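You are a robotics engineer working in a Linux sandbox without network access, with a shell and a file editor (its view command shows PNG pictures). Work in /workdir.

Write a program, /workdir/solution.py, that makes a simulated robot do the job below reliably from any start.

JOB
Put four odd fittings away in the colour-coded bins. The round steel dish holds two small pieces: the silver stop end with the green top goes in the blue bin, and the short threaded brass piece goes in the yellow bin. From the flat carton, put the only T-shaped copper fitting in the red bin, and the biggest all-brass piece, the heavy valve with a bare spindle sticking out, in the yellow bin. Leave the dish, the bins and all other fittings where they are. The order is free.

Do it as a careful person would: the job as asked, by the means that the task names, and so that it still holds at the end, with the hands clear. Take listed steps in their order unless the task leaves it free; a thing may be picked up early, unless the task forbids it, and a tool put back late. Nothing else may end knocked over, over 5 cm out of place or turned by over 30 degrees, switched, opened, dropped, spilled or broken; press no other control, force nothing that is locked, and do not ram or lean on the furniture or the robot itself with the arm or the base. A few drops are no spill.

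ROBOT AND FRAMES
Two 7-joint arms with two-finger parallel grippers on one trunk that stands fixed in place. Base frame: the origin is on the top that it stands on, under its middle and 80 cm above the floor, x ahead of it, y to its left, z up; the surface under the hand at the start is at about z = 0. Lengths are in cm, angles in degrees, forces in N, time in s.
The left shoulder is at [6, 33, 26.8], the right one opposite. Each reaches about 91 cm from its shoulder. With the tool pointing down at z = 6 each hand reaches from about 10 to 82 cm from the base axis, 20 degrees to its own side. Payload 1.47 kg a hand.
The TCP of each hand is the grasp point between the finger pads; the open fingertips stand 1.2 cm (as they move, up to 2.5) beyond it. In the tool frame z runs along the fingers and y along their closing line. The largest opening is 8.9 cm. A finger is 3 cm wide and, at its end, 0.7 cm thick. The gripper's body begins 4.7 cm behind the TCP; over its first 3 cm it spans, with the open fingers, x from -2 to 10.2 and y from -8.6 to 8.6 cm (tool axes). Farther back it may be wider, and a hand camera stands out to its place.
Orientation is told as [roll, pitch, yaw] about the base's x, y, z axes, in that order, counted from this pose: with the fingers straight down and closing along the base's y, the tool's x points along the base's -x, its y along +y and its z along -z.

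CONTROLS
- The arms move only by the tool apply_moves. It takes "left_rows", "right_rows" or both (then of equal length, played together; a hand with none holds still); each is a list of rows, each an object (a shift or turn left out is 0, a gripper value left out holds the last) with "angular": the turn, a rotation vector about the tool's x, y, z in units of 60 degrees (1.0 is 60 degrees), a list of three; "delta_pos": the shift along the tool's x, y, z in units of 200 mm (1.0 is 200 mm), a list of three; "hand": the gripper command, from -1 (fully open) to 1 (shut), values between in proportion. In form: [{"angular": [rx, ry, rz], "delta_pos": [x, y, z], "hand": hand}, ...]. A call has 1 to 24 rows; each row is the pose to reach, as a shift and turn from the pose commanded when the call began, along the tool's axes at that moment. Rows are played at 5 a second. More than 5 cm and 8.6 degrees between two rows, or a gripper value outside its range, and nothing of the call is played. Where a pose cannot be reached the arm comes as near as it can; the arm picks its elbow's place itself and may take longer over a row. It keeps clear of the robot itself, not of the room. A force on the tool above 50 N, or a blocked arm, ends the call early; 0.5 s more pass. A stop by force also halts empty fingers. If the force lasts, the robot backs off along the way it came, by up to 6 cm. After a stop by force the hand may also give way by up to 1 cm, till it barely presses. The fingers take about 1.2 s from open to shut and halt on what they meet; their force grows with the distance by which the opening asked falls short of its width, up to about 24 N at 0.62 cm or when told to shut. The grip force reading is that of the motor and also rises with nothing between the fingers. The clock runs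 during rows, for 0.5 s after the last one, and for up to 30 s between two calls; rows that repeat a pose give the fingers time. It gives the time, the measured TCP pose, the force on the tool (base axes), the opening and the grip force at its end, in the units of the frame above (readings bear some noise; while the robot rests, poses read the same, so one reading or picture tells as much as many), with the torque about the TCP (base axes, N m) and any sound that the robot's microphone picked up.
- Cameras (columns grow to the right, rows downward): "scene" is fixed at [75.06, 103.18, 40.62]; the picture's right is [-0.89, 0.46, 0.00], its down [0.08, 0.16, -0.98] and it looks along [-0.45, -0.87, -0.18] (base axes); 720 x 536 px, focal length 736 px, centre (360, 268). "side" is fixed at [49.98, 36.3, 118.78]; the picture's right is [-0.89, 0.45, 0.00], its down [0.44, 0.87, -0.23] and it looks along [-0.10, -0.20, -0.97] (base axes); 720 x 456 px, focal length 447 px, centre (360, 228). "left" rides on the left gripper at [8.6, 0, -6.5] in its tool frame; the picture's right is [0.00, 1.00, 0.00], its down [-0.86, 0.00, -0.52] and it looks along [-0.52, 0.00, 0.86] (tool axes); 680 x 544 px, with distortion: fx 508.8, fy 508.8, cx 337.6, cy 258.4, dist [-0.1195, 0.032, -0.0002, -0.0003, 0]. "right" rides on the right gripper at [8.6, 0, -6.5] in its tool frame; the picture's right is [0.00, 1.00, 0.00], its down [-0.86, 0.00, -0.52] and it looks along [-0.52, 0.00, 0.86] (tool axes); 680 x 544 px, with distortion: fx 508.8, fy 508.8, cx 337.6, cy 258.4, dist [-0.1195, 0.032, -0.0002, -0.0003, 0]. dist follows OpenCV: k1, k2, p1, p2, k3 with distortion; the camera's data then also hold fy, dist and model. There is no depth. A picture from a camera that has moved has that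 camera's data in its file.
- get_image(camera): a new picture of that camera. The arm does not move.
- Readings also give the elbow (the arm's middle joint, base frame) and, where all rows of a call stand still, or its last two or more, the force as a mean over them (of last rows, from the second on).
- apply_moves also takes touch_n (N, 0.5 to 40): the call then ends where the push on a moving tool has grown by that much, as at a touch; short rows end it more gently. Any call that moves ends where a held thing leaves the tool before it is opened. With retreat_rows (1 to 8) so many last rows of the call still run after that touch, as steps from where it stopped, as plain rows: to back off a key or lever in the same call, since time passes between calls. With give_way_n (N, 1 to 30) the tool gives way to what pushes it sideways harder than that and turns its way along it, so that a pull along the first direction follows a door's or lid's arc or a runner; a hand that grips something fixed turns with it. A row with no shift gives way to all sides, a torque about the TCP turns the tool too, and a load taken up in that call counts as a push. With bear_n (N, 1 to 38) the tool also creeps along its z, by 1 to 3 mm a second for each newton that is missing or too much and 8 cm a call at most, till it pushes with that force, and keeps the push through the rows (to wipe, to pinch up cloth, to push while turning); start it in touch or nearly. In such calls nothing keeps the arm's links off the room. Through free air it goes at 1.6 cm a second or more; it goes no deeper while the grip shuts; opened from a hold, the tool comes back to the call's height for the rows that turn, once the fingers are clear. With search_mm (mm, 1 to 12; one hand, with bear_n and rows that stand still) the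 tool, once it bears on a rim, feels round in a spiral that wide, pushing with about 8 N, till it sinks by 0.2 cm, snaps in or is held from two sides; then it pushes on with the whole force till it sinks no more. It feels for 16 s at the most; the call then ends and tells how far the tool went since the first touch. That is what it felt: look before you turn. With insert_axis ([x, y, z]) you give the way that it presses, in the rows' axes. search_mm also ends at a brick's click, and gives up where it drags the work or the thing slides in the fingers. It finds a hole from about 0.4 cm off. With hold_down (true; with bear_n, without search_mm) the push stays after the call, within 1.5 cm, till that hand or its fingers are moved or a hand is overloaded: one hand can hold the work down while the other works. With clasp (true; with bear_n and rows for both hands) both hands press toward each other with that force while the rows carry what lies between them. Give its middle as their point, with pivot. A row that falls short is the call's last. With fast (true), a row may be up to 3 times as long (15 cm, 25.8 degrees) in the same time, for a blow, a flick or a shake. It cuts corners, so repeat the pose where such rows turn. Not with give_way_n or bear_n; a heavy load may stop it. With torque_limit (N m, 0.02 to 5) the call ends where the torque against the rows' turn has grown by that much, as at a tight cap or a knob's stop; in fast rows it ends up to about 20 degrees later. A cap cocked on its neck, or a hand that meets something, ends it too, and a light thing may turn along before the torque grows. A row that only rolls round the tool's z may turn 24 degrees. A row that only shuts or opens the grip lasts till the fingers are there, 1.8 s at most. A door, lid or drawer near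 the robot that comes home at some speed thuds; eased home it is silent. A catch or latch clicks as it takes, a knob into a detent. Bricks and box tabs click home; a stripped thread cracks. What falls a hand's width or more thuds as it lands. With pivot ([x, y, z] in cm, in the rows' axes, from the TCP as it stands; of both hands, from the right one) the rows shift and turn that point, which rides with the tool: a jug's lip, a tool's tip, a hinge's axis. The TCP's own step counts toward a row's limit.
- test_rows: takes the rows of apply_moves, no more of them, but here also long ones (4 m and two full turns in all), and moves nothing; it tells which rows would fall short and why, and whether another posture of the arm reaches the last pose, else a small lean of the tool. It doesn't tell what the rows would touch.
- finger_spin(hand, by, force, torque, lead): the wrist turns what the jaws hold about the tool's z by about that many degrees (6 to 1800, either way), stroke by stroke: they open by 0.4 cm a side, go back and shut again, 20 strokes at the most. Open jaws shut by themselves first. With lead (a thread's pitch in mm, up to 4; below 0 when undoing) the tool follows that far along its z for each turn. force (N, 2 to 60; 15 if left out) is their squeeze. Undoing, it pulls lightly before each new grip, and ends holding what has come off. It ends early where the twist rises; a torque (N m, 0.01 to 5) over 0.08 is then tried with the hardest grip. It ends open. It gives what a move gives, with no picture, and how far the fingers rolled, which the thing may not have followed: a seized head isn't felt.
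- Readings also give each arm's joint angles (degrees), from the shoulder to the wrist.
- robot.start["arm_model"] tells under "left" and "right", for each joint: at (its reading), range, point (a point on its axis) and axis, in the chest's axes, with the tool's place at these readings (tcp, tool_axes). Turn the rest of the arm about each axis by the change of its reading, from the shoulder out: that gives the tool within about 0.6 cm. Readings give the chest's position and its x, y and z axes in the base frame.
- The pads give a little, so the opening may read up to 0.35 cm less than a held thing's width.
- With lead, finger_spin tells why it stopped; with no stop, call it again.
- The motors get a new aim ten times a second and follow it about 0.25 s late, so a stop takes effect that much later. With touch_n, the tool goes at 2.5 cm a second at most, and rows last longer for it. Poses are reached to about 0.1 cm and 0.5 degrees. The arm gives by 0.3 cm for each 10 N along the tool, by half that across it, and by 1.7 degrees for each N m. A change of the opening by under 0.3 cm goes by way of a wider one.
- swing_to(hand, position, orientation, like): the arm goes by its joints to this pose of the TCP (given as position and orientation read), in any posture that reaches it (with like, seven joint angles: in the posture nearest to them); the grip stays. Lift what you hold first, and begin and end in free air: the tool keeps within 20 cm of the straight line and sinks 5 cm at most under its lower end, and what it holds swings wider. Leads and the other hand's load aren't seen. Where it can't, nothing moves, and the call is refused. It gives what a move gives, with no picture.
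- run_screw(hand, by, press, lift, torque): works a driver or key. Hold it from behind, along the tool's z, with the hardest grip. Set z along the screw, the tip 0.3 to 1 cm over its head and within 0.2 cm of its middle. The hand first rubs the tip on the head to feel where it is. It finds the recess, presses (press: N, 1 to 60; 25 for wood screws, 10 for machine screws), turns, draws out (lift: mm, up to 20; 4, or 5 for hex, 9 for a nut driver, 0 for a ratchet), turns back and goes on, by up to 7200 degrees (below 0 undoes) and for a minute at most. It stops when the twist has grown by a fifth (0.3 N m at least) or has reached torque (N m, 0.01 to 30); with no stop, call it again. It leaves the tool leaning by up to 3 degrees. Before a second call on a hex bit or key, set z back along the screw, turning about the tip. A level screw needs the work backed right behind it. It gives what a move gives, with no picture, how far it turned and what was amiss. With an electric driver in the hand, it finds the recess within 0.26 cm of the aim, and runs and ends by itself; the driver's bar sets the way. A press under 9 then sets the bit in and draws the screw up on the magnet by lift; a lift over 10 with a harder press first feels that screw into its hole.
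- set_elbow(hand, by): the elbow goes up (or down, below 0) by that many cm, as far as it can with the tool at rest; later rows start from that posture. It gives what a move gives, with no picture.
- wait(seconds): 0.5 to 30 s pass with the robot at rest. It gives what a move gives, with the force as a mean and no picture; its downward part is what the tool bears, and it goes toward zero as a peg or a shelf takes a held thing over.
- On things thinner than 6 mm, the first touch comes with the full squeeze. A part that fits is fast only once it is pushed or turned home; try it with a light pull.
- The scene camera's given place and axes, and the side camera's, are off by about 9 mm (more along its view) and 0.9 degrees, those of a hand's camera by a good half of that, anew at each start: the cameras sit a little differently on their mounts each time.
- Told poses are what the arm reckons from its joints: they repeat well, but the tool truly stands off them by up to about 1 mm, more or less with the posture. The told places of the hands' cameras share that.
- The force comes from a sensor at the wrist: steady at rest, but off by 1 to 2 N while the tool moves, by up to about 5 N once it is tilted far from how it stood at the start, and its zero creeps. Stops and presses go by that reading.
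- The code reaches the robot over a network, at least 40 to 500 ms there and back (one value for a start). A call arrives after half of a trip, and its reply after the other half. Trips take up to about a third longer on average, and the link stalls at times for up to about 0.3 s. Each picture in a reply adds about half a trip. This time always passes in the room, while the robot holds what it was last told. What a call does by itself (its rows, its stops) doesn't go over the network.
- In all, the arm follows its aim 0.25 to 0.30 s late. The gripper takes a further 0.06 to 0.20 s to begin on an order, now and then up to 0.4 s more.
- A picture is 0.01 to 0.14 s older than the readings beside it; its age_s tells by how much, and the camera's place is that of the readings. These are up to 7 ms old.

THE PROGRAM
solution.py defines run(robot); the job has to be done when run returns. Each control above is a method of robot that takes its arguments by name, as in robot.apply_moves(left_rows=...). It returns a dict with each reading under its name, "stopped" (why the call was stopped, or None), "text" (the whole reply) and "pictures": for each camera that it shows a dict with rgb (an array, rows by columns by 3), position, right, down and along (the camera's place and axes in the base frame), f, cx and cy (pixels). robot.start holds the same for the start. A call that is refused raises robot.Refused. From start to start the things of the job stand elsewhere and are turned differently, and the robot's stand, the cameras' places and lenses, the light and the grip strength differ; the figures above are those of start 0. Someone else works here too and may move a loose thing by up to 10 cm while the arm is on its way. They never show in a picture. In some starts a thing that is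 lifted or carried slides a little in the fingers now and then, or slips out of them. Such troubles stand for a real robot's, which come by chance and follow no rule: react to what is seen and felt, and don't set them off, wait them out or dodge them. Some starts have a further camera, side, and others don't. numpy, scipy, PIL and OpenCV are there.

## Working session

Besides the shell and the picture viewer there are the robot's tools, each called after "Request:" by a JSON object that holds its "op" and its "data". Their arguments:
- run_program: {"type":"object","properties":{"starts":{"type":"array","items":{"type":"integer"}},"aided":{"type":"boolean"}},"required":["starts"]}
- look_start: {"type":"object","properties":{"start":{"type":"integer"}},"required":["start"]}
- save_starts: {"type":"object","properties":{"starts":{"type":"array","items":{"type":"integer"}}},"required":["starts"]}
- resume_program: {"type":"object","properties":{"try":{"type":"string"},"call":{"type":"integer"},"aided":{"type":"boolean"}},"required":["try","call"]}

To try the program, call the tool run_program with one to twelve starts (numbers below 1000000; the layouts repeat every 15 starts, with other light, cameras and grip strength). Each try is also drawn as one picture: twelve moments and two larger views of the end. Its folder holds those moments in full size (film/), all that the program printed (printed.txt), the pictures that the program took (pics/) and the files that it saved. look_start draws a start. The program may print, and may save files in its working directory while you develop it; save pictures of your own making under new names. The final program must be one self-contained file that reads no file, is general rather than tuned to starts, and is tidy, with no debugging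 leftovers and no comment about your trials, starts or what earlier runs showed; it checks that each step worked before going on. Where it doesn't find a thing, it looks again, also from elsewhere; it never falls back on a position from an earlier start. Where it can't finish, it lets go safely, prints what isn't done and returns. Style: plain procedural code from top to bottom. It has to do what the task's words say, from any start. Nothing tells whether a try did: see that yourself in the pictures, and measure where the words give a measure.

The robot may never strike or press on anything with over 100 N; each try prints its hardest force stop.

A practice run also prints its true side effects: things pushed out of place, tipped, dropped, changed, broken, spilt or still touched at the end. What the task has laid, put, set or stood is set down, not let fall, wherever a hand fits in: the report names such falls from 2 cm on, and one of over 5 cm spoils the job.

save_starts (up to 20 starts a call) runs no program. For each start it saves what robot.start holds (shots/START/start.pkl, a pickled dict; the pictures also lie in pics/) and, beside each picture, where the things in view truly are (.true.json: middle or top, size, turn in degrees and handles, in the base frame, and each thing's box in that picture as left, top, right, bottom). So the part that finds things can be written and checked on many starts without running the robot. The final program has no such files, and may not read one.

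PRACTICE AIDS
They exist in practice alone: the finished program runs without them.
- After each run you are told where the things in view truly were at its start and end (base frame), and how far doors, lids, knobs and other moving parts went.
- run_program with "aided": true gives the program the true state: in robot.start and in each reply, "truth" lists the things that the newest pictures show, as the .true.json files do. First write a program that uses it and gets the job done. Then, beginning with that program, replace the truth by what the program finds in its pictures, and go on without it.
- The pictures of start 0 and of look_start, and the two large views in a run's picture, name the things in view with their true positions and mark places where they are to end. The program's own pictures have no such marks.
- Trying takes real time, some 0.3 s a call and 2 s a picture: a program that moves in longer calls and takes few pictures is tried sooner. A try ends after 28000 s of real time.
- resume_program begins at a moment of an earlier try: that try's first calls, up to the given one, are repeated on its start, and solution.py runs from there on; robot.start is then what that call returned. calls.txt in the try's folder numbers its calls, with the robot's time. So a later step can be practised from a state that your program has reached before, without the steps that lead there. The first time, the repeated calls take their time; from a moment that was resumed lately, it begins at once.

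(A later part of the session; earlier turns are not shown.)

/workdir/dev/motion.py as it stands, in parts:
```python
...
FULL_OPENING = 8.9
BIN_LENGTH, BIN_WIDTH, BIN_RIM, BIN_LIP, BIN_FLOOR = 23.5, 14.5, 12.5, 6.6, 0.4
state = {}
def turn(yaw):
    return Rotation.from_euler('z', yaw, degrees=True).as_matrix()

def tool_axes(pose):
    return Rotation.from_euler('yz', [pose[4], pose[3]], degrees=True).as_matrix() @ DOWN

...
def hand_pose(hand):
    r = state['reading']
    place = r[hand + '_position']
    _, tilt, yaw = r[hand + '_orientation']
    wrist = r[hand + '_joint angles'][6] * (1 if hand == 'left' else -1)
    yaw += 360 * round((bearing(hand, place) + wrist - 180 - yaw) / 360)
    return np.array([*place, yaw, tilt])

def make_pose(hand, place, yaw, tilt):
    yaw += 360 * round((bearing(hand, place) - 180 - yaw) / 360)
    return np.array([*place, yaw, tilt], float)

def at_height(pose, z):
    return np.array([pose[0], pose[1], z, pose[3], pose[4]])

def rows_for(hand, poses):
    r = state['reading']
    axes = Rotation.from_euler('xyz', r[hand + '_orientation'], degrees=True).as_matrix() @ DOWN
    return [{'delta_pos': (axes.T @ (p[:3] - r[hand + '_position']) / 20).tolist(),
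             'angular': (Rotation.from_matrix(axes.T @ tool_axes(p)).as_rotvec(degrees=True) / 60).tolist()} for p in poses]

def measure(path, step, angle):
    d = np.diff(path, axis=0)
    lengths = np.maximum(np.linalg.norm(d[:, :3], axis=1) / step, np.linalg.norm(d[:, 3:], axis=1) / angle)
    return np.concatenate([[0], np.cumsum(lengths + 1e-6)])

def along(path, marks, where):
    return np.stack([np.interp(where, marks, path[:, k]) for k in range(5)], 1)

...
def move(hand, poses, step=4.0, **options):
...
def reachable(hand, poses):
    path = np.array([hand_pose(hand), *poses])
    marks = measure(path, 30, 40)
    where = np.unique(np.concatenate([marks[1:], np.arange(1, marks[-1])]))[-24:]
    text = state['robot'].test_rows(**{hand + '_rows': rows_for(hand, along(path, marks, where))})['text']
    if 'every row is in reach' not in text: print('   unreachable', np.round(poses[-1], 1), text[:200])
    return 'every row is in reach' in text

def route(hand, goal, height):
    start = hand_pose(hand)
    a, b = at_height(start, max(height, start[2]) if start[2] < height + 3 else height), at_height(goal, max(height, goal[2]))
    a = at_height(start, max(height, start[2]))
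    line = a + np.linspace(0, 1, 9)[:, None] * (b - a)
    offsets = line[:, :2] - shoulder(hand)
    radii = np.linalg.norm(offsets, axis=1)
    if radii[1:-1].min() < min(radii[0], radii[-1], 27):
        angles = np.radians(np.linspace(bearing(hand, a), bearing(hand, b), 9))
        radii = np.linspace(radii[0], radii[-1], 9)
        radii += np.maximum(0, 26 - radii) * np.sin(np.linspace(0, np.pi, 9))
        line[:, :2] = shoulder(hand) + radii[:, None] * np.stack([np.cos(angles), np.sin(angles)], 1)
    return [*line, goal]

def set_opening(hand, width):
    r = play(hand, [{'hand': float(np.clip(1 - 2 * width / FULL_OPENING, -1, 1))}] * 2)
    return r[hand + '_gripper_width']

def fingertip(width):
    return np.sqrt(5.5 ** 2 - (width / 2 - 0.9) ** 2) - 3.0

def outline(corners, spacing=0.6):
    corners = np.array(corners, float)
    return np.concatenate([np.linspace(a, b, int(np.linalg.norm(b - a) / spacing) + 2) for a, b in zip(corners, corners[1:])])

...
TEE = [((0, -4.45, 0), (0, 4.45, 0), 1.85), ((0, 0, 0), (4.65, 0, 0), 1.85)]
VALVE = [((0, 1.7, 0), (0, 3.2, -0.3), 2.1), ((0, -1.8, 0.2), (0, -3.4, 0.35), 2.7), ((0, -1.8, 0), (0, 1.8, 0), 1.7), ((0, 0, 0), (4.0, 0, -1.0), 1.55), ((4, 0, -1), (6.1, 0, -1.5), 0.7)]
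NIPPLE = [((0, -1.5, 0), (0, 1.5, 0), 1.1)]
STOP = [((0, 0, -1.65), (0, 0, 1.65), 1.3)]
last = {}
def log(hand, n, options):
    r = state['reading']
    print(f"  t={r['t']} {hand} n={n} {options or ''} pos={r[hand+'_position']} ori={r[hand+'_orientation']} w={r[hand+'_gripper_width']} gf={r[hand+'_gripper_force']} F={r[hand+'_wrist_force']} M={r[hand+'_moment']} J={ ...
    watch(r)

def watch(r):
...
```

Request:
{"op": "run_program", "data": {"starts": [0], "aided": true}}

```text
start 0: the program ran to its end; ended at 246 s after 101 calls; force stops 0; side effects: none; picture: runs/005_start0/film.png
truly, at the start (base frame, cm): press stop end middle [9.5, 16.8, 3.1], turned -90.0 degrees; parts bin middle [39.3, 54.6, 6.3], turned -84.0 degrees; brass nipple middle [9.5, 11.5, 2.5], turned -90.0 degrees; parts bin middle [35.0, 34.5, 6.3], turned -90.0 degrees; copper tee middle [59.6, -14.6, 6.3], turned 84.0 degrees; parts bin middle [35.0, 18.0, 6.3], turned -90.0 degrees; gate valve middle [51.1, -3.0, 6.5], turned 96.0 degrees; pump plunger middle [55.5, 40.0, 15.7], slid to -0.0 (shut 0.0, open 4.0); test clamp middle [56.0, 23.0, 22.5], slid to 0.01 (shut 0.0, open 4.3); small green press elbow middle [39.1, 55.4, 1.6], turned -84.0 degrees; gauge needle middle [60.7, 31.7, 11.4], turned to -0.0 degrees (shut 0.0, open 275.0); green-collared reducing tee middle [37.2, -3.4, 5.7], turned 99.0 degrees; bleed tap middle [55.0, 33.0, 5.0], turned to 0.0 degrees (shut 0.0, open 90.0); green-collared press tee middle [29.8, -9.0, 5.7], turned 94.0 degrees; large press adaptor middle [44.5, -4.8, 6.3], turned 4.0 degrees; small green press elbow middle [46.0, 56.7, 1.6], turned -84.0 degrees
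truly, at the end (base frame, cm): press stop end middle [9.5, 16.8, 3.1], turned -90.0 degrees; parts bin middle [39.3, 54.6, 6.3], turned -84.0 degrees; brass nipple middle [9.5, 11.5, 2.5], turned -90.0 degrees; parts bin middle [35.2, 34.5, 6.3], turned -90.0 degrees; copper tee middle [59.6, -14.6, 6.3], turned 84.0 degrees; parts bin middle [35.0, 18.0, 6.3], turned -90.0 degrees; gate valve middle [51.1, -3.0, 6.5], turned 96.0 degrees; pump plunger middle [55.5, 40.0, 15.7], slid to -0.0 (shut 0.0, open 4.0); short copper coupler middle [43.5, 21.0, 2.3], turned -90.0 degrees; bleed tap middle [55.0, 33.0, 5.0], turned to 0.0 degrees (shut 0.0, open 90.0); test clamp middle [56.0, 23.0, 22.5], slid to 0.01 (shut 0.0, open 4.3); small green press elbow middle [39.1, 55.4, 1.6], turned -84.0 degrees; short copper coupler middle [36.5, 15.5, 2.3], turned -90.0 degrees; gauge needle middle [60.7, 31.7, 11.4], turned to -0.0 degrees (shut 0.0, open 275.0); press tee middle [37.5, -31.2, 5.9], turned 106.0 degrees; small green press elbow middle [46.0, 56.7, 1.6], turned -84.0 degrees
truly, parts that move: pump plunger slides from 0 (shut) to 40 (open) mm: -0 at the start, -0 to -0 on the way, -0 at the end; test clamp slides from 0 (shut) to 43 (open) mm: 0.1 at the start, 0.1 to 0.1 on the way, 0.1 at the end; gauge needle turns from 0 (shut) to 275 (open) degrees: -0 at the start, -0 to -0 on the way, -0 at the end; bleed tap turns from 0 (shut) to 90 (open) degrees: 0 at the start, 0 to 0 on the way, 0 at the end
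cam x=4.5 TOUCH [35.02, 37.09, 5.93] [-0.7, -0.2, 1.0] [[35.0, 34.5, 6.3]]
cam x=6 TOUCH [35.09, 35.6, 2.91] [-0.1, 0.4, 0.6] [[35.0, 34.5, 6.3]]
cam x=7 TOUCH [35.04, 34.6, 3.42] [-0.3, 0.0, 0.6] [[35.0, 34.5, 6.3]]
cam x=8 TOUCH [34.96, 33.62, 5.25] [-0.2, -0.3, 0.6] [[35.0, 34.5, 6.3]]
cam x=9 TOUCH [35.05, 32.68, 5.8] [-0.5, 0.3, 0.3] [[35.0, 34.5, 6.3]]
cam x=10 TOUCH [35.05, 31.61, 5.24] [-0.1, 0.1, -0.3] [[35.0, 34.5, 6.3]]
cam x=10.8 TOUCH [34.97, 30.78, 4.33] [-0.4, -0.1, 0.6] [[35.0, 34.5, 6.3]]
again TOUCH [35.01, 31.62, 4.9] [-0.1, -0.3, 0.0] [[35.0, 34.5, 6.3]]
box x=-2.2 TOUCH [34.99, 39.39, 5.52] [-0.3, -0.2, -0.1] [[35.0, 34.5, 6.3]]
box x=-3.0 TOUCH [35.06, 38.56, 4.32] [-0.8, 0.0, 0.9] [[35.0, 34.5, 6.3]]
box x=-3.6 TOUCH [35.04, 38.0, 4.34] [-0.6, -0.4, 0.5] [[35.1, 34.5, 6.3]]
box x=-4.5 TOUCH [35.07, 37.13, 5.58] [-0.6, 0.2, -0.4] [[35.1, 34.5, 6.3]]
box x=-5.5 TOUCH [35.08, 36.06, 5.6] [-0.6, -0.6, 0.4] [[35.1, 34.5, 6.3]]
box x=-6.2 TOUCH [35.04, 35.44, 5.42] [-0.9, 0.7, -0.5] [[35.1, 34.5, 6.3]]
knuckle y=4 TOUCH [35.04, 37.58, 9.72] [-0.5, -0.3, -0.1] [[35.1, 34.5, 6.3]]
knuckle y=5 TOUCH [35.04, 36.61, 9.02] [-0.7, -0.2, 0.1] [[35.1, 34.5, 6.3]]
knuckle y=6 TOUCH [34.97, 35.6, 8.41] [-1.4, -0.6, 1.0] [[35.1, 34.5, 6.3]]
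knuckle y=6.6 free [34.96, 35.01, 6.03] [-0.1, 0.0, -0.5] [[35.1, 34.5, 6.3]]
knuckle y=7.2 free [34.94, 34.4, 6.01] [-0.5, 0.3, -0.4] [[35.1, 34.5, 6.3]]
lip 22.0 TOUCH [22.09, 34.49, 11.92] [-0.6, 0.1, -0.3] [[35.1, 34.5, 6.3]]
lip 23 TOUCH [23.09, 34.5, 9.29] [0.1, -0.2, 0.7] [[35.1, 34.5, 6.3]]
lip 24 TOUCH [24.0, 34.5, 9.3] [-0.8, 0.1, 0.9] [[35.1, 34.5, 6.3]]
lip 25 TOUCH [25.06, 34.56, 8.52] [-1.0, -0.1, 0.4] [[35.1, 34.5, 6.3]]
lip 26 free [26.09, 34.57, 7.52] [-0.6, 0.0, -0.5] [[35.1, 34.5, 6.3]]
back 46 TOUCH [46.02, 34.5, 14.82] [-0.7, 0.0, -0.4] [[35.2, 34.5, 6.3]]
back 45 free [45.0, 34.41, 11.01] [-0.6, 0.2, -0.4] [[35.2, 34.5, 6.3]]
back 44.5 free [44.5, 34.43, 10.97] [-0.5, 0.1, -0.6] [[35.2, 34.5, 6.3]]
floor TOUCH [35.05, 36.82, 3.83] [-0.9, 0.0, -0.5] [[35.2, 34.5, 6.3]]
```

```bash
cd /workdir; cat dev/motion.py > solution.py; cat >> solution.py <<'EOF'
def log(hand, n, options): pass
def run(robot):
    state['robot'] = robot; state['reading'] = robot.start
    move('right', route('right', make_pose('right', [35, -30, 35], -60, 0), 30))
    move('left', route('left', make_pose('left', [28, 14, 25], -180, 0), 25))
    print(state['reading']['left_joint angles'])
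    for x, y in ((9.5, 11.5), (4.5, 11.5), (9.5, 16.8), (4.5, 16.8)):
        for tilt in (0, 20):
            out = ''
            for yaw in range(-420, -89, 30):
                p = np.array([x, y, 4.5, yaw, tilt], float)
                path = np.array([hand_pose('left'), at_height(p, 22), p])
                marks = measure(path, 30, 40)
                where = np.unique(np.concatenate([marks[1:], np.arange(1, marks[-1])]))[-24:]
                text = robot.test_rows(left_rows=rows_for('left', along(path, marks, where)))['text']
                out += f' {yaw}:' + ('ok' if 'every row' in text else ('body' if 'body' in text else 'joint' if 'joint' in text else 'other') + ('+' if 'another posture' in text else '-'))
            print(x, y, tilt, out)
EOF
```

```text
(no output)
```

Request:
{"op": "run_program", "data": {"starts": [4], "aided": true}}

```text
start 4: the program ran to its end; ended at 17 s after 99 calls; force stops 0; side effects: none; picture: runs/006_start4/film.png
truly, at the start (base frame, cm): press stop end middle [4.5, 16.8, 3.1], turned -90.0 degrees; parts bin middle [40.6, 55.6, 6.3], turned 84.0 degrees; brass nipple middle [4.5, 11.5, 2.5], turned -90.0 degrees; parts bin middle [30.0, 34.5, 6.3], turned -90.0 degrees; copper tee middle [54.6, -14.6, 6.3], turned 84.0 degrees; parts bin middle [30.0, 18.0, 6.3], turned -90.0 degrees; gate valve middle [46.1, -3.0, 6.5], turned 96.0 degrees; pump plunger middle [50.5, 40.0, 15.7], slid to -0.0 (shut 0.0, open 4.0); test clamp middle [51.0, 23.0, 22.5], slid to 0.01 (shut 0.0, open 4.3); green-collared reducing tee middle [32.2, -3.4, 5.7], turned 99.0 degrees; large press adaptor middle [39.5, -4.8, 6.3], turned 4.0 degrees; medium compression nut middle [39.7, -7.2, 6.3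], turned 4.0 degrees; large compression nut middle [43.7, -4.9, 6.7], turned 96.0 degrees; valve spindle middle [45.6, 1.2, 5.4], turned to 0.0 degrees (shut 0.0, open 1440.0); green-collared press tee middle [24.8, -9.0, 5.7], turned 94.0 degrees; union nut middle [48.7, -4.3, 7.2], turned to -2.5 degrees (shut 0.0, open 360.0)
truly, at the end (base frame, cm): press stop end middle [4.5, 16.8, 3.1], turned -90.0 degrees; parts bin middle [40.6, 55.6, 6.3], turned 84.0 degrees; brass nipple middle [4.5, 11.5, 2.5], turned -90.0 degrees; parts bin middle [30.0, 34.5, 6.3], turned -90.0 degrees; copper tee middle [54.6, -14.6, 6.3], turned 84.0 degrees; parts bin middle [30.0, 18.0, 6.3], turned -90.0 degrees; gate valve middle [46.1, -3.0, 6.5], turned 96.0 degrees; short copper coupler middle [31.5, 15.5, 2.3], turned -90.0 degrees; test clamp middle [51.0, 23.0, 22.5], slid to 0.01 (shut 0.0, open 4.3); short copper coupler middle [38.5, 21.0, 2.3], turned -90.0 degrees; green-collared reducing tee middle [32.2, -3.4, 5.7], turned 99.0 degrees; large press adaptor middle [39.5, -4.8, 6.3], turned 4.0 degrees; press tee middle [32.5, -31.2, 5.9], turned 106.0 degrees; narrow-branch press tee middle [33.5, -25.0, 5.7], turned 80.0 degrees; press tee middle [42.6, -31.1, 5.9], turned 96.0 degrees; press elbow middle [38.2, -20.8, 5.8], turned 97.0 degrees
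truly, parts that move: pump plunger slides from 0 (shut) to 40 (open) mm: -0 at the start, -0 to -0 on the way, -0 at the end; test clamp slides from 0 (shut) to 43 (open) mm: 0.1 at the start, 0.1 to 0.1 on the way, 0.1 at the end; valve spindle turns from 0 (shut) to 1440 (open) degrees: 0 at the start, 0 to 0 on the way, 0 at the end; union nut turns from 0 (shut) to 360 (open) degrees: -2.5 at the start, -2.5 to -2.5 on the way, -2.5 at the end; gauge needle turns from 0 (shut) to 275 (open) degrees: -0 at the start, -0 to -0 on the way, -0 at the end; bleed tap turns from 0 (shut) to 90 (open) degrees: 0 at the start, 0 to 0 on the way, 0 at the end
[13.9, -40.2, 21.8, 145.4, 14.3, 73.3, 26.8]
9.5 11.5 0  -420:body+ -390:body+ -360:body+ -330:ok -300:ok -270:ok -240:ok -210:ok -180:ok -150:ok -120:ok -90:ok
9.5 11.5 20  -420:ok -390:ok -360:body+ -330:ok -300:joint+ -270:joint+ -240:joint+ -210:body- -180:ok -150:ok -120:ok -90:ok
4.5 11.5 0  -420:body+ -390:body+ -360:body+ -330:ok -300:body- -270:ok -240:ok -210:ok -180:ok -150:ok -120:ok -90:ok
4.5 11.5 20  -420:ok -390:body+ -360:body+ -330:ok -300:joint+ -270:joint+ -240:joint+ -210:ok -180:ok -150:ok -120:ok -90:ok
9.5 16.8 0  -420:body- -390:body+ -360:body+ -330:joint+ -300:joint+ -270:joint+ -240:joint+ -210:joint+ -180:joint+ -150:joint+ -120:joint+ -90:body-
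9.5 16.8 20  -420:body+ -390:body+ -360:body+ -330:joint+ -300:body+ -270:body- -240:joint- -210:joint+ -180:ok -150:ok -120:ok -90:ok
4.5 16.8 0  -420:body+ -390:body+ -360:body+ -330:joint+ -300:joint+ -270:joint+ -240:joint+ -210:joint+ -180:joint+ -150:joint+ -120:body+ -90:body-
4.5 16.8 20  -420:body+ -390:body+ -360:body+ -330:joint+ -300:body- -270:body- -240:joint- -210:body+ -180:ok -150:ok -120:ok -90:ok
```

```bash
cd /workdir; python3 - <<'EOF'
s=open('dev/motion.py').read()
a=s.index('def outline('); b=s.index('TEE = ')
new='''def outline(corners, spacing=0.5):
    corners = np.array(corners, float)
    return np.concatenate([np.linspace(a, b, int(np.linalg.norm(b - a) / spacing) + 2) for a, b in zip(corners, corners[1:])])

def hand_points(width):
    tip, inner, knuckle = fingertip(width), width / 2, 5.3 + 0.43 * width
    quarter = [outline([(0, inner, tip), (1.5, inner, tip), (1.5, inner + 0.8, tip), (0, inner + 0.8, tip)]),
               outline([(1.5, inner, tip), (1.5, inner, tip - 4.3)]),
               outline([(0, inner + 1.4, tip - 1), (1.5, inner + 1.4, tip - 1), (1.5, inner + 1.4, tip - 4.3), (0.8, inner + 2.0, tip - 4.5), (0.8, knuckle, tip - 6.8), (0.8, knuckle, tip - 8.2), (0.8, 5.2, -9)]),
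               outline([(0, 5.2, -4.7), (2.2, 5.0, -4.7), (2.5, 4.2, -4.7), (2.5, 0, -4.7), (3.8, 0, -15), (4.2, 0, -22)]),
               outline([(2.4, 4.8, -4.7), (3.2, 4.4, -15)])]
    half = np.concatenate(quarter + [q * [-1, 1, 1] for q in quarter] + [
        outline([(-3.0, 1.7, -8.2), (-5.8, 1.7, -8.2), (-5.8, 0, -8.2), (-5.8, 1.7, -8.2), (-5.8, 1.7, -12.8)]),
        outline([(3.6, 0.5, -11.8), (7.2, 1.4, -8.2), (9.5, 1.4, -6.5), (9.5, 0, -6.5), (9.5, 1.4, -6.5), (11.2, 1.4, -8.6)])])
    return np.concatenate([half, half * [1, -1, 1]])

def cylinder_points(parts):
    points = []
    for a, b, radius in parts:
        a, b = np.array(a, float), np.array(b, float)
        u, v = np.linalg.svd((b - a)[None])[2][1:]
        angles = np.linspace(0, 2 * np.pi, 12, endpoint=False)[:, None]
        ring = radius * (np.cos(angles) * u + np.sin(angles) * v)
        points += [c + ring for c in outline([a, b], 0.8)]
    return np.concatenate(points)

CELL, MAP_CORNER, MAP_SHAPE = 0.2, np.array([-20.0, -70.0]), (600, 800)
MARGINS = (0, 0.2, 0.4, 0.6, 0.8, 1.0, 1.4)

def cells(points):
    index = np.rint((points[..., :2] - MAP_CORNER) / CELL).astype(int)
    return np.clip(index[..., 0], 0, MAP_SHAPE[0] - 1), np.clip(index[..., 1], 0, MAP_SHAPE[1] - 1)

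def bin_points(box):
    l, w = BIN_LENGTH / 2, BIN_WIDTH / 2
    walls = [outline([(d - l, w - 1.3, BIN_RIM), (d - l, w - d, BIN_RIM), (l - d, w - d, BIN_RIM), (l - d, d - w, BIN_RIM), (d - l, d - w, BIN_RIM), (d - l, 1.3 - w, BIN_RIM)], 0.1) for d in (-0.3, 0, 0.2)]
    lip = [outline([(d - l, w, BIN_LIP), (d - l, -w, BIN_LIP)], 0.1) for d in (0, 0.3, 0.6)]
    return np.concatenate(walls + lip) @ turn(box[2]).T + [box[0], box[1], 0]

def height_maps(points):
    heights = np.full(MAP_SHAPE, -5.0, np.float32)
    np.maximum.at(heights, cells(points), points[:, 2])
    discs = [cv2.getStructuringElement(cv2.MORPH_ELLIPSE, (2 * round(m / CELL) + 3,) * 2) for m in MARGINS]
    return [cv2.dilate(heights, disc) + 0.4 * m for disc, m in zip(discs, MARGINS)]

def clearance(points, places, maps):
    room = np.zeros(len(places))
    left = np.arange(len(places))
    for k, (margin, heights) in enumerate(zip(MARGINS, maps)):
        where = places[left, None] + points
        depth = np.maximum(heights[cells(where)] - where[..., 2], 0)
        hit = depth.max(1) > 0
        room[left] = np.where(hit, (MARGINS[k - 1] + 0.2 if k else 0) - np.minimum(depth.sum(1) / 200, 0.19 if k else 3), margin + 0.2)
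        left = left[~hit]
        if not len(left): break
    return room

'''
s=s[:a]+new+s[b:]
s=s.replace("BIN_LIP, BIN_FLOOR = 23.5, 14.5, 12.5, 6.6, 0.4","BIN_LIP, BIN_FLOOR = 23.5, 14.6, 12.5, 6.9, 0.4")
s=s.replace("""    a, b = at_height(start, max(height, start[2]) if start[2] < height + 3 else height), at_height(goal, max(height, goal[2]))
    a = at_height(start, max(height, start[2]))
""","""    a, b = at_height(start, max(height, start[2])), at_height(goal, max(height, goal[2]))
""")
s=s.replace("r['stopped'] or '', *[","(r['stopped'] or '')[:90].replace('the force on the tool changed by as much as was asked; the comman','TOUCH'), *[")
s=s.replace(" M={r[hand+'_moment']}","")
open('dev/motion.py','w').write(s)
EOF
cat > dev/aided2.py <<'EOF'

shots = []
def snap(cam, tag):
    r = state['robot'].get_image(camera=cam); watch(r)
    p = dict(r['pictures'][cam]); p['png'] = cv2.imencode('.png', p.pop('rgb'))[1]
    shots.append(dict(tag=tag, cam=cam, pic=p, truth=dict(last), all=r['truth'], reading={k: v for k, v in state['reading'].items() if k not in ('pictures', 'truth', 'text')}))
    return r

def true_piece(name):
    c, yaw, tilt = last[name]
    c = np.array(c)
    d = turn(yaw)[:, 0]
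    if name == 'copper tee': return c - 1.4 * d, yaw, TEE, [((0, -3.8, 0), 0, 3.6), ((0, 3.8, 0), 0, 3.6)], 1.85
    if name == 'gate valve': return c - 1.62 * d + [0, 0, 0.4], yaw, VALVE, [((0, 0.1, 0.3), 90, 6.6)], 2.4
    if name == 'brass nipple': return c, yaw, NIPPLE, [((0, 0, 0), 0, 2.4), ((0, 0, 0), 90, 3.0)], 1.1
    return c, yaw, STOP, [((0, 0, 0.3), a, 2.6) for a in (45, 60, 30, 90, 120, 150, 0)], 1.65

def view(hand, target, distance, yaw, tilt=20):
    pose = make_pose(hand, target, yaw, tilt)
    R = tool_axes(pose)
    pose[:3] -= R @ (np.array([8.6, 0, -6.5]) + distance * np.array([-0.52, 0, 0.856]))
    return pose

def views(hand, pose, tag, base=3.0, height=22, n=3):
    move(hand, route(hand, pose, height)); snap(hand, tag + '0')
    for k, d in enumerate([(-base * 0.87, base / 2, 0), (-base * 0.87, -base / 2, 0)][:n - 1]):
        move(hand, [pose + [*(turn(pose[3]) @ d), 0, 0]]); snap(hand, tag + str(k + 1))

def box_of(colour):
    c, byaw, _ = last[colour]
    return np.array([c[0], c[1], byaw + 90])

def do(name, hand, colour, lookyaw):
    print('=====', name)
    for attempt in range(3):
        set_opening(hand, 8.9)
        centre = true_piece(name)[0]
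        if centre[2] < -3: return
        views(hand, view(hand, centre, 25, lookyaw), name + ' close')
        centre, yaw, parts, grasps, rest = true_piece(name)
        floor = centre[2] - rest
        chosen = None
        for tilt in (20, 10, 0):
            options = []
            for point, direction, width in grasps:
                for flip in (-90, 90):
                    g = centre + turn(yaw) @ point
                    pose = make_pose(hand, g, yaw + direction + flip, tilt)
                    R = tool_axes(pose)
                    pose[:3] = g - R[:, 2] * (fingertip(width) - 0.9)
                    lowest = (pose[:3] + hand_points(width) @ R.T)[:, 2].min()
                    pose[2] += max(0, floor + 0.3 - lowest)
                    held = (centre + cylinder_points(parts) @ turn(yaw).T - pose[:3]) @ R
                    if held[:, 0].max() > 3.8: continue
                    options.append((abs(pose[3] - lookyaw), pose, held, width))
            for _, pose, held, width in sorted(options, key=lambda o: o[0]):
                if reachable(hand, route(hand, at_height(pose, 18), 18) + [pose]):
                    chosen = pose; break
            if chosen is not None: break
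        if chosen is None: print('no grasp'); return
        print('grasp', np.round(pose, 1), width)
        set_opening(hand, width + (0.8 if name == 'gate valve' else 1.6))
        move(hand, route(hand, at_height(pose, 18), 18) + [at_height(pose, pose[2] + 6)])
        snap(hand, name + ' hover')
        if np.linalg.norm(true_piece(name)[0] - centre) > 0.3:
            print('MOVED'); move(hand, [at_height(pose, 22)]); continue
        move(hand, [pose], step=1.0, touch_n=5)
        snap(hand, name + ' down')
        w = set_opening(hand, 0)
        if w < width - 1:
            print('MISSED'); set_opening(hand, width + 1.5); move(hand, [at_height(pose, 22)]); snap(hand, name + ' missed'); continue
        move(hand, [at_height(pose, pose[2] + 5)], step=1.5)
        move(hand, [at_height(pose, 20)], step=3)
        snap(hand, name + ' lifted')
        if state['reading'][hand + '_gripper_width'] < 1:
            print('LOST'); snap('side', name + ' lost'); continue
        for again in range(3):
            box = box_of(colour)
            inside = {'red': [(1.5, -2.5, 1.3), (8.5, 3.0, 1.3)], 'blue': [(1.5, 2.4, 1.4), (-1.5, 2.4, 1.4), (1.5, -0.8, 1.4), (6.8, 1.4, 3.8)], 'yellow': state.get('in yellow', [])}[colour]
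            pts = [[*(box[:2] + turn(box[2])[:2, :2] @ (a + r * np.cos(t), b + r * np.sin(t))), 4.3] for a, b, rr in inside for r in np.arange(0, rr, 0.2) for t in np.arange(0, 6.3, 0.1)]
            maps = height_maps(np.concatenate([bin_points(box_of(c)) for c in ('red', 'yellow', 'blue')] + [np.reshape(pts, (-1, 3))]))
            options = []
            grid = np.array([(a, b, 0) for a in np.arange(-9, 9.1, 1.0) for b in np.arange(-5, 5.1, 0.25)])
            for dy in (-90, 90):
                for tilt in (20, 23):
                    p = make_pose(hand, [*box[:2], 0], box[2] + dy, tilt)
                    R = tool_axes(p)
                    body = np.concatenate([hand_points(width + 1.0), held]) @ R.T
                    places = grid @ turn(box[2]).T + [*box[:2], BIN_FLOOR - (held @ R.T)[:, 2].min()]
                    room = clearance(body, places, maps)
                    k = np.argmax(room + 0.002 * grid[:, 0] * (-1 if name == 'brass nipple' else 0) - 0.001 * np.abs(grid[:, 0]))
                    options.append((room[k] - 0.5 * (R[1, 0] < 0), room[k], make_pose(hand, places[k], p[3], tilt), grid[k]))
            options.sort(key=lambda o: -o[0])
            print('options', [(round(o[1], 2), o[2][3:].tolist(), o[3][:2].tolist()) for o in options])
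            for _, room, put, g in options:
                if reachable(hand, route(hand, at_height(put, 20), 20) + [put]): break
            move(hand, route(hand, at_height(put, 20), 20), step=3)
            snap(hand, name + ' over bin')
            if np.linalg.norm(box_of(colour) - box) < 0.3: break
            print('BIN MOVED')
        if state['reading'][hand + '_gripper_width'] < 1:
            print('LOST'); snap('side', name + ' lost'); continue
        print('put', np.round(put, 1), room, g)
        move(hand, [at_height(put, 15)], step=3)
        move(hand, [at_height(put, put[2] + 1.0)], step=2, touch_n=5) and move(hand, [at_height(put, put[2] - 1)], step=0.3, touch_n=3)
        set_opening(hand, state['reading'][hand + '_gripper_width'] + 1.0)
        move(hand, [at_height(hand_pose(hand), 22)], step=2)
        set_opening(hand, 8.9)
        views(hand, view(hand, [*box[:2], 2], 33, put[3]), name + ' after')
        if colour == 'yellow': state['in yellow'] = [(g[0], g[1], 4 if name == 'gate valve' else 2)]
        return

def run(robot):
    state['robot'] = robot; state['reading'] = robot.start; watch(robot.start)
    try:
        snap('left', 'start'); snap('right', 'start')
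        views('right', view('right', [45, -15, 4], 45, -30, 20), 'survey carton', 5, 33)
        views('left', view('left', [38, 55, 0], 50, -90, 20), 'survey far', 5, 33)
        views('left', view('left', [30, 20, 0], 50, -90, 20), 'survey near', 5, 33)
        do('brass nipple', 'left', 'yellow', -160)
        do('press stop end', 'left', 'blue', -135)
        do('gate valve', 'left', 'yellow', -264)
        move('left', route('left', make_pose('left', [33, 48, 35], -150, 0), 30))
        do('copper tee', 'right', 'red', -10)
    finally:
        pickle.dump(shots, open('shots.pkl', 'wb'))
EOF
cat dev/motion.py dev/aided2.py > solution.py
```

```text
(no output)
```

Request:
{"op": "run_program", "data": {"starts": [1,8], "aided": true}}

```text
start 1: the program ran to its end; ended at 228 s after 152 calls; force stops 0; side effects: none; picture: runs/007_start1/film.png
truly, at the start (base frame, cm): press stop end middle [9.5, 16.8, 3.1], turned -90.0 degrees; parts bin middle [51.3, 59.5, 6.3], turned 91.0 degrees; brass nipple middle [9.5, 11.5, 2.5], turned -90.0 degrees; parts bin middle [35.0, 34.5, 6.3], turned -90.0 degrees; copper tee middle [59.6, -14.6, 6.3], turned 84.0 degrees; parts bin middle [35.0, 18.0, 6.3], turned -90.0 degrees; gate valve middle [51.1, -3.0, 6.5], turned 96.0 degrees; test clamp middle [56.0, 23.0, 22.5], slid to 0.01 (shut 0.0, open 4.3); pump plunger middle [55.5, 40.0, 15.7], slid to -0.0 (shut 0.0, open 4.0); large press adaptor middle [44.5, -4.8, 6.3], turned 4.0 degrees; green-collared reducing tee middle [37.2, -3.4, 5.7], turned 99.0 degrees; medium compression nut middle [44.7, -7.2, 6.3], turned 4.0 degrees; large compression nut middle [48.7, -4.9, 6.7], turned 96.0 degrees; union nut middle [53.7,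 -4.3, 7.2], turned to -2.5 degrees (shut 0.0, open 360.0); valve spindle middle [50.6, 1.2, 5.4], turned to 0.0 degrees (shut 0.0, open 1440.0); short copper coupler middle [43.5, 21.0, 2.3], turned -90.0 degrees
truly, at the end (base frame, cm): press stop end middle [55.2, 62.3, 2.1], turned -59.0 degrees; parts bin middle [51.3, 59.5, 6.3], turned 91.0 degrees; brass nipple middle [31.9, 38.9, 1.5], turned 0.0 degrees; parts bin middle [35.0, 34.5, 6.3], turned -90.0 degrees; copper tee middle [34.4, 19.0, 2.2], turned 0.0 degrees; parts bin middle [35.0, 18.0, 6.3], turned -90.0 degrees; gate valve middle [36.2, 32.4, 2.4], turned 87.0 degrees; test clamp middle [56.0, 23.0, 22.4], slid to 0.11 (shut 0.0, open 4.3); short copper coupler middle [36.5, 15.5, 2.3], turned -90.0 degrees; large compression nut middle [33.6, 30.9, 2.5], turned 87.0 degrees; union nut middle [38.6, 30.7, 3.0], turned to -13.1 degrees (shut 0.0, open 360.0); short copper coupler middle [43.5, 21.0, 2.3], turned -90.0 degrees; valve spindle middle [36.4, 36.6, 1.4], turned to 0.0 degrees (shut 0.0, open 1440.0); pump plunger middle [55.5, 40.0, 15.7], slid to -0.0 (shut 0.0, open 4.0); bleed tap middle [55.0, 33.0, 5.0], turned to 0.0 degrees (shut 0.0, open 90.0); green-collared reducing tee middle [37.2, -3.4, 5.7], turned 99.0 degrees
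truly, parts that move: test clamp slides from 0 (shut) to 43 (open) mm: 0.1 at the start, 0.1 to 1.1 on the way, 1.1 at the end; pump plunger slides from 0 (shut) to 40 (open) mm: -0 at the start, -0 to -0 on the way, -0 at the end; union nut turns from 0 (shut) to 360 (open) degrees: -2.5 at the start, -13.1 to -2.5 on the way, -13.1 at the end; valve spindle turns from 0 (shut) to 1440 (open) degrees: 0 at the start, 0 to 0 on the way, 0 at the end; bleed tap turns from 0 (shut) to 90 (open) degrees: 0 at the start, 0 to 0 on the way, 0 at the end; side nut turns from 0 (shut) to 360 (open) degrees: -0 at the start, -0 to -0 on the way, 0 at the end
 n=2  pos=[56.19, -15.68, 7.77] ori=[0.0, 20.1, -6.0] w=3.76 gf=28.3 F=[-0.4, -0.3, 0.9] J=[21, 36, -6, 90, 11, 73, -164] 
  t=201.0 right n=6  pos=[56.22, -15.63, 12.78] ori=[-0.1, 20.1, -6.0] w=3.76 gf=27.7 F=[-0.3, -0.6, -1.4] J=[22, 33, -8, 87, 12, 80, -163] 
      truth copper tee ([59.6, -14.6, 11.4], 84.0, 90)
  t=202.8 right n=5  pos=[56.16, -15.68, 19.93] ori=[0.3, 19.7, -5.9] w=3.76 gf=28.1 F=[-0.2, -0.5, -1.2] J=[21, 29, -7, 81, 10, 89, -162] 
      truth copper tee ([59.5, -14.7, 18.5], 84.0, 90)
options [(np.float64(0.21), [-90.0, 20.0], [-2.0, 4.25]), (np.float64(0.2), [-90.0, 23.0], [-5.0, 3.25]), (np.float64(0.36), [-270.0, 23.0], [-4.0, -4.0]), (np.float64(0.34), [-270.0, 20.0], [-4.0, -4.25])]
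  t=207.6 right n=17  pos=[33.06, 22.35, 19.99] ori=[-0.1, 20.2, -90.1] w=3.76 gf=28.1 F=[0.0, -0.8, -1.1] J=[62, 18, -1, 105, 15, 40, -38] 
      truth copper tee ([34.4, 19.1, 18.6], 0.0, 90)
put [ 33.   22.2   3.7 -90.   20. ] 0.21000000000000002 [-2.    4.25  0.  ]
  t=209.4 right n=4  pos=[33.01, 22.17, 14.98] ori=[-0.2, 19.9, -90.1] w=3.76 gf=28.0 F=[0.0, -0.4, -0.8] J=[62, 22, 0, 108, 17, 34, -41] 
      truth copper tee ([34.4, 18.9, 13.6], 0.0, 90)
  t=214.2 right n=8 {'touch_n': 5} pos=[33.01, 22.21, 4.68] ori=[0.3, 19.7, -89.9] w=3.76 gf=27.6 F=[0.0, -0.4, -1.4] J=[61, 32, 2, 110, 21, 21, -46] 
      truth copper tee ([34.4, 18.9, 3.3], 0.0, 90)
  t=216.3 right n=9 {'touch_n': 3} pos=[33.02, 22.28, 3.65] ori=[-0.1, 20.0, -90.1] w=3.76 gf=28.2 F=[-0.1, 0.1, 0.2] J=[60, 34, 4, 110, 22, 20, -47] stopped in row 7 (right hand): the force on the tool changed by as much as was asked; the 
      truth copper tee ([34.4, 19.0, 2.3], 0.0, 90)
  t=217.8 right n=2  pos=[33.03, 22.28, 3.65] ori=[-0.2, 20.0, -90.1] w=4.8 gf=0.1 F=[0.0, -0.5, 0.2] J=[60, 34, 4, 110, 22, 20, -47] 
  t=220.9 right n=12  pos=[33.03, 22.21, 22.04] ori=[-0.1, 20.0, -90.1] w=4.8 gf=0.2 F=[0.1, -0.5, 0.1] J=[61, 16, 0, 104, 14, 43, -37] 
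  t=222.6 right n=2  pos=[33.01, 22.21, 22.0] ori=[-0.2, 20.0, -90.1] w=8.84 gf=0.2 F=[0.0, -0.5, 0.0] J=[61, 16, 1, 104, 14, 43, -37] 
  t=224.2 right n=4  pos=[34.99, 18.59, 25.32] ori=[0.3, 19.9, -89.9] w=8.84 gf=0.0 F=[-0.1, -0.3, -0.2] J=[58, 11, 0, 106, 14, 48, -40] 
  t=225.8 right n=3  pos=[36.56, 21.26, 25.44] ori=[-0.2, 20.0, -90.1] w=8.88 gf=0.1 F=[-0.2, -0.6, 0.3] J=[58, 16, 0, 97, 14, 50, -40] 
  t=227.4 right n=3  pos=[33.41, 21.19, 25.35] ori=[0.3, 19.9, -89.9] w=8.84 gf=0.1 F=[-0.4, -0.4, -0.2] J=[60, 13, 1, 102, 12, 48, -37]

start 8: the program ran to its end; ended at 214 s after 167 calls; force stops 4, the hardest at 64 N; side effects: none; picture: runs/007_start8/film.png
truly, at the start (base frame, cm): press stop end middle [9.5, 16.8, 3.1], turned -90.0 degrees; parts bin middle [17.9, 52.1, 6.3], turned 91.0 degrees; brass nipple middle [9.5, 11.5, 2.5], turned -90.0 degrees; parts bin middle [35.0, 34.5, 6.3], turned -90.0 degrees; copper tee middle [59.6, -14.6, 6.3], turned 84.0 degrees; parts bin middle [35.0, 18.0, 6.3], turned -90.0 degrees; gate valve middle [51.1, -3.0, 6.5], turned 96.0 degrees; pump plunger middle [55.5, 40.0, 15.7], slid to -0.0 (shut 0.0, open 4.0); test clamp middle [56.0, 23.0, 22.5], slid to 0.01 (shut 0.0, open 4.3); large press adaptor middle [44.5, -4.8, 6.3], turned 4.0 degrees; green-collared reducing tee middle [37.2, -3.4, 5.7], turned 99.0 degrees; medium compression nut middle [44.7, -7.2, 6.3], turned 4.0 degrees; large compression nut middle [48.7, -4.9, 6.7], turned 96.0 degrees; union nut middle [53.7, -4.3, 7.2], turned to -2.5 degrees (shut 0.0, open 360.0); valve spindle middle [50.6, 1.2, 5.4], turned to 0.0 degrees (shut 0.0, open 1440.0); green-collared press tee middle [29.8, -9.0, 5.7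], turned 94.0 degrees
truly, at the end (base frame, cm): press stop end middle [22.0, 56.1, 2.1], turned -51.0 degrees; parts bin middle [18.2, 51.7, 6.3], turned 91.0 degrees; brass nipple middle [32.0, 38.8, 1.5], turned 0.0 degrees; parts bin middle [35.0, 34.5, 6.3], turned -90.0 degrees; copper tee middle [34.4, 18.9, 2.2], turned 0.0 degrees; parts bin middle [35.0, 18.0, 6.3], turned -90.0 degrees; gate valve middle [36.3, 32.6, 2.4], turned 87.0 degrees; test clamp middle [56.0, 23.0, 20.8], slid to 1.72 (shut 0.0, open 4.3); short copper coupler middle [36.5, 15.5, 2.3], turned -90.0 degrees; large compression nut middle [33.6, 31.1, 2.5], turned 87.0 degrees; union nut middle [38.7, 30.9, 3.0], turned to -13.0 degrees (shut 0.0, open 360.0); short copper coupler middle [43.5, 21.0, 2.3], turned -90.0 degrees; valve spindle middle [36.4, 36.8, 1.4], turned to 0.0 degrees (shut 0.0, open 1440.0); pump plunger middle [55.5, 40.0, 15.7], slid to -0.0 (shut 0.0, open 4.0); bleed tap middle [55.0, 33.0, 5.0], turned to 0.0 degrees (shut 0.0, open 90.0); green-collared reducing tee middle [37.2, -3.4, 5.7], turned 99.0 degrees
truly, parts that move: pump plunger slides from 0 (shut) to 40 (open) mm: -0 at the start, -0 to -0 on the way, -0 at the end; test clamp slides from 0 (shut) to 43 (open) mm: 0.1 at the start, 0.1 to 17.2 on the way, 17.2 at the end; union nut turns from 0 (shut) to 360 (open) degrees: -2.5 at the start, -13 to -2.5 on the way, -13 at the end; valve spindle turns from 0 (shut) to 1440 (open) degrees: 0 at the start, 0 to 0 on the way, 0 at the end; bleed tap turns from 0 (shut) to 90 (open) degrees: 0 at the start, 0 to 0 on the way, 0 at the end; side nut turns from 0 (shut) to 360 (open) degrees: -0 at the start, -0 to -0 on the way, 0 at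 the end; gauge needle turns from 0 (shut) to 275 (open) degrees: -0 at the start, -0 to -0 on the way, -0 at the end
] 
  t=187.9 right n=2  pos=[56.21, -15.64, 7.75] ori=[0.2, 20.2, -6.0] w=3.75 gf=25.5 F=[0.1, -0.2, -0.2] J=[21, 36, -6, 90, 11, 73, -164] 
  t=189.7 right n=6  pos=[56.17, -15.71, 12.71] ori=[-0.3, 20.1, -6.2] w=3.75 gf=26.1 F=[0.2, -0.4, -2.0] J=[22, 33, -8, 87, 11, 80, -163] 
      truth copper tee ([59.6, -14.7, 11.3], 84.0, 90)
  t=191.3 right n=5  pos=[56.13, -15.65, 20.0] ori=[0.4, 19.8, -5.6] w=3.75 gf=25.7 F=[0.4, -0.3, -1.8] J=[21, 29, -7, 81, 10, 89, -162] 
      truth copper tee ([59.5, -14.6, 18.7], 84.0, 90)
options [(np.float64(0.21), [-90.0, 20.0], [-2.0, 4.25]), (np.float64(0.2), [-90.0, 23.0], [-5.0, 3.25]), (np.float64(0.36), [-270.0, 23.0], [-4.0, -4.0]), (np.float64(0.34), [-270.0, 20.0], [-4.0, -4.25])]
  t=195.7 right n=17  pos=[33.05, 22.3, 19.85] ori=[0.3, 19.9, -89.7] w=3.75 gf=26.1 F=[0.8, 0.2, -1.1] J=[62, 18, -1, 105, 15, 40, -38] 
      truth copper tee ([34.4, 19.0, 18.5], 0.0, 90)
put [ 33.   22.2   3.7 -90.   20. ] 0.21000000000000002 [-2.    4.25  0.  ]
  t=197.3 right n=4  pos=[32.93, 22.23, 14.96] ori=[-0.2, 20.0, -90.4] w=3.75 gf=25.6 F=[0.9, 0.2, -0.8] J=[62, 22, 0, 108, 17, 34, -40] 
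      truth copper tee ([34.3, 18.9, 13.6], 0.0, 90)
  t=202.0 right n=8 {'touch_n': 5} pos=[33.02, 22.17, 4.7] ori=[-0.2, 20.0, -89.9] w=3.75 gf=26.5 F=[0.8, 0.2, -0.7] J=[60, 32, 3, 110, 22, 21, -47] 
      truth copper tee ([34.4, 18.9, 3.3], 0.0, 90)
  t=204.0 right n=9 {'touch_n': 3} pos=[33.06, 22.25, 3.64] ori=[-0.2, 20.1, -89.9] w=3.75 gf=26.0 F=[1.2, 0.4, 0.4] J=[60, 34, 4, 110, 22, 20, -48] stopped in row 7 (right hand): the force on the tool changed by as much as was asked; the 
      truth copper tee ([34.4, 18.9, 2.3], 0.0, 90)
  t=205.4 right n=2  pos=[33.06, 22.26, 3.64] ori=[0.0, 19.6, -89.9] w=4.8 gf=0.0 F=[0.7, 0.0, 0.4] J=[60, 34, 3, 110, 22, 20, -47] 
  t=208.4 right n=12  pos=[32.98, 22.15, 22.05] ori=[0.0, 19.7, -89.8] w=4.8 gf=0.1 F=[0.8, 0.1, 0.2] J=[61, 16, 0, 103, 14, 44, -37] 
  t=210.2 right n=2  pos=[32.98, 22.16, 22.01] ori=[0.0, 19.7, -89.8] w=8.88 gf=0.0 F=[1.0, 0.2, 0.2] J=[61, 16, 0, 103, 14, 44, -37] 
  t=211.6 right n=4  pos=[35.02, 18.61, 25.39] ori=[0.2, 20.0, -89.8] w=8.88 gf=0.0 F=[0.7, -0.3, 0.4] J=[58, 11, -1, 105, 14, 48, -41] 
  t=212.9 right n=3  pos=[36.48, 21.22, 25.36] ori=[-0.3, 19.9, -90.5] w=8.88 gf=0.1 F=[0.8, -0.1, 0.6] J=[58, 16, -1, 98, 14, 50, -40] 
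  t=214.3 right n=3  pos=[33.53, 21.14, 25.29] ori=[0.3, 20.1, -89.8] w=8.88 gf=0.1 F=[0.9, 0.0, 0.3] J=[60, 13, 0, 102, 13, 48, -37]
```

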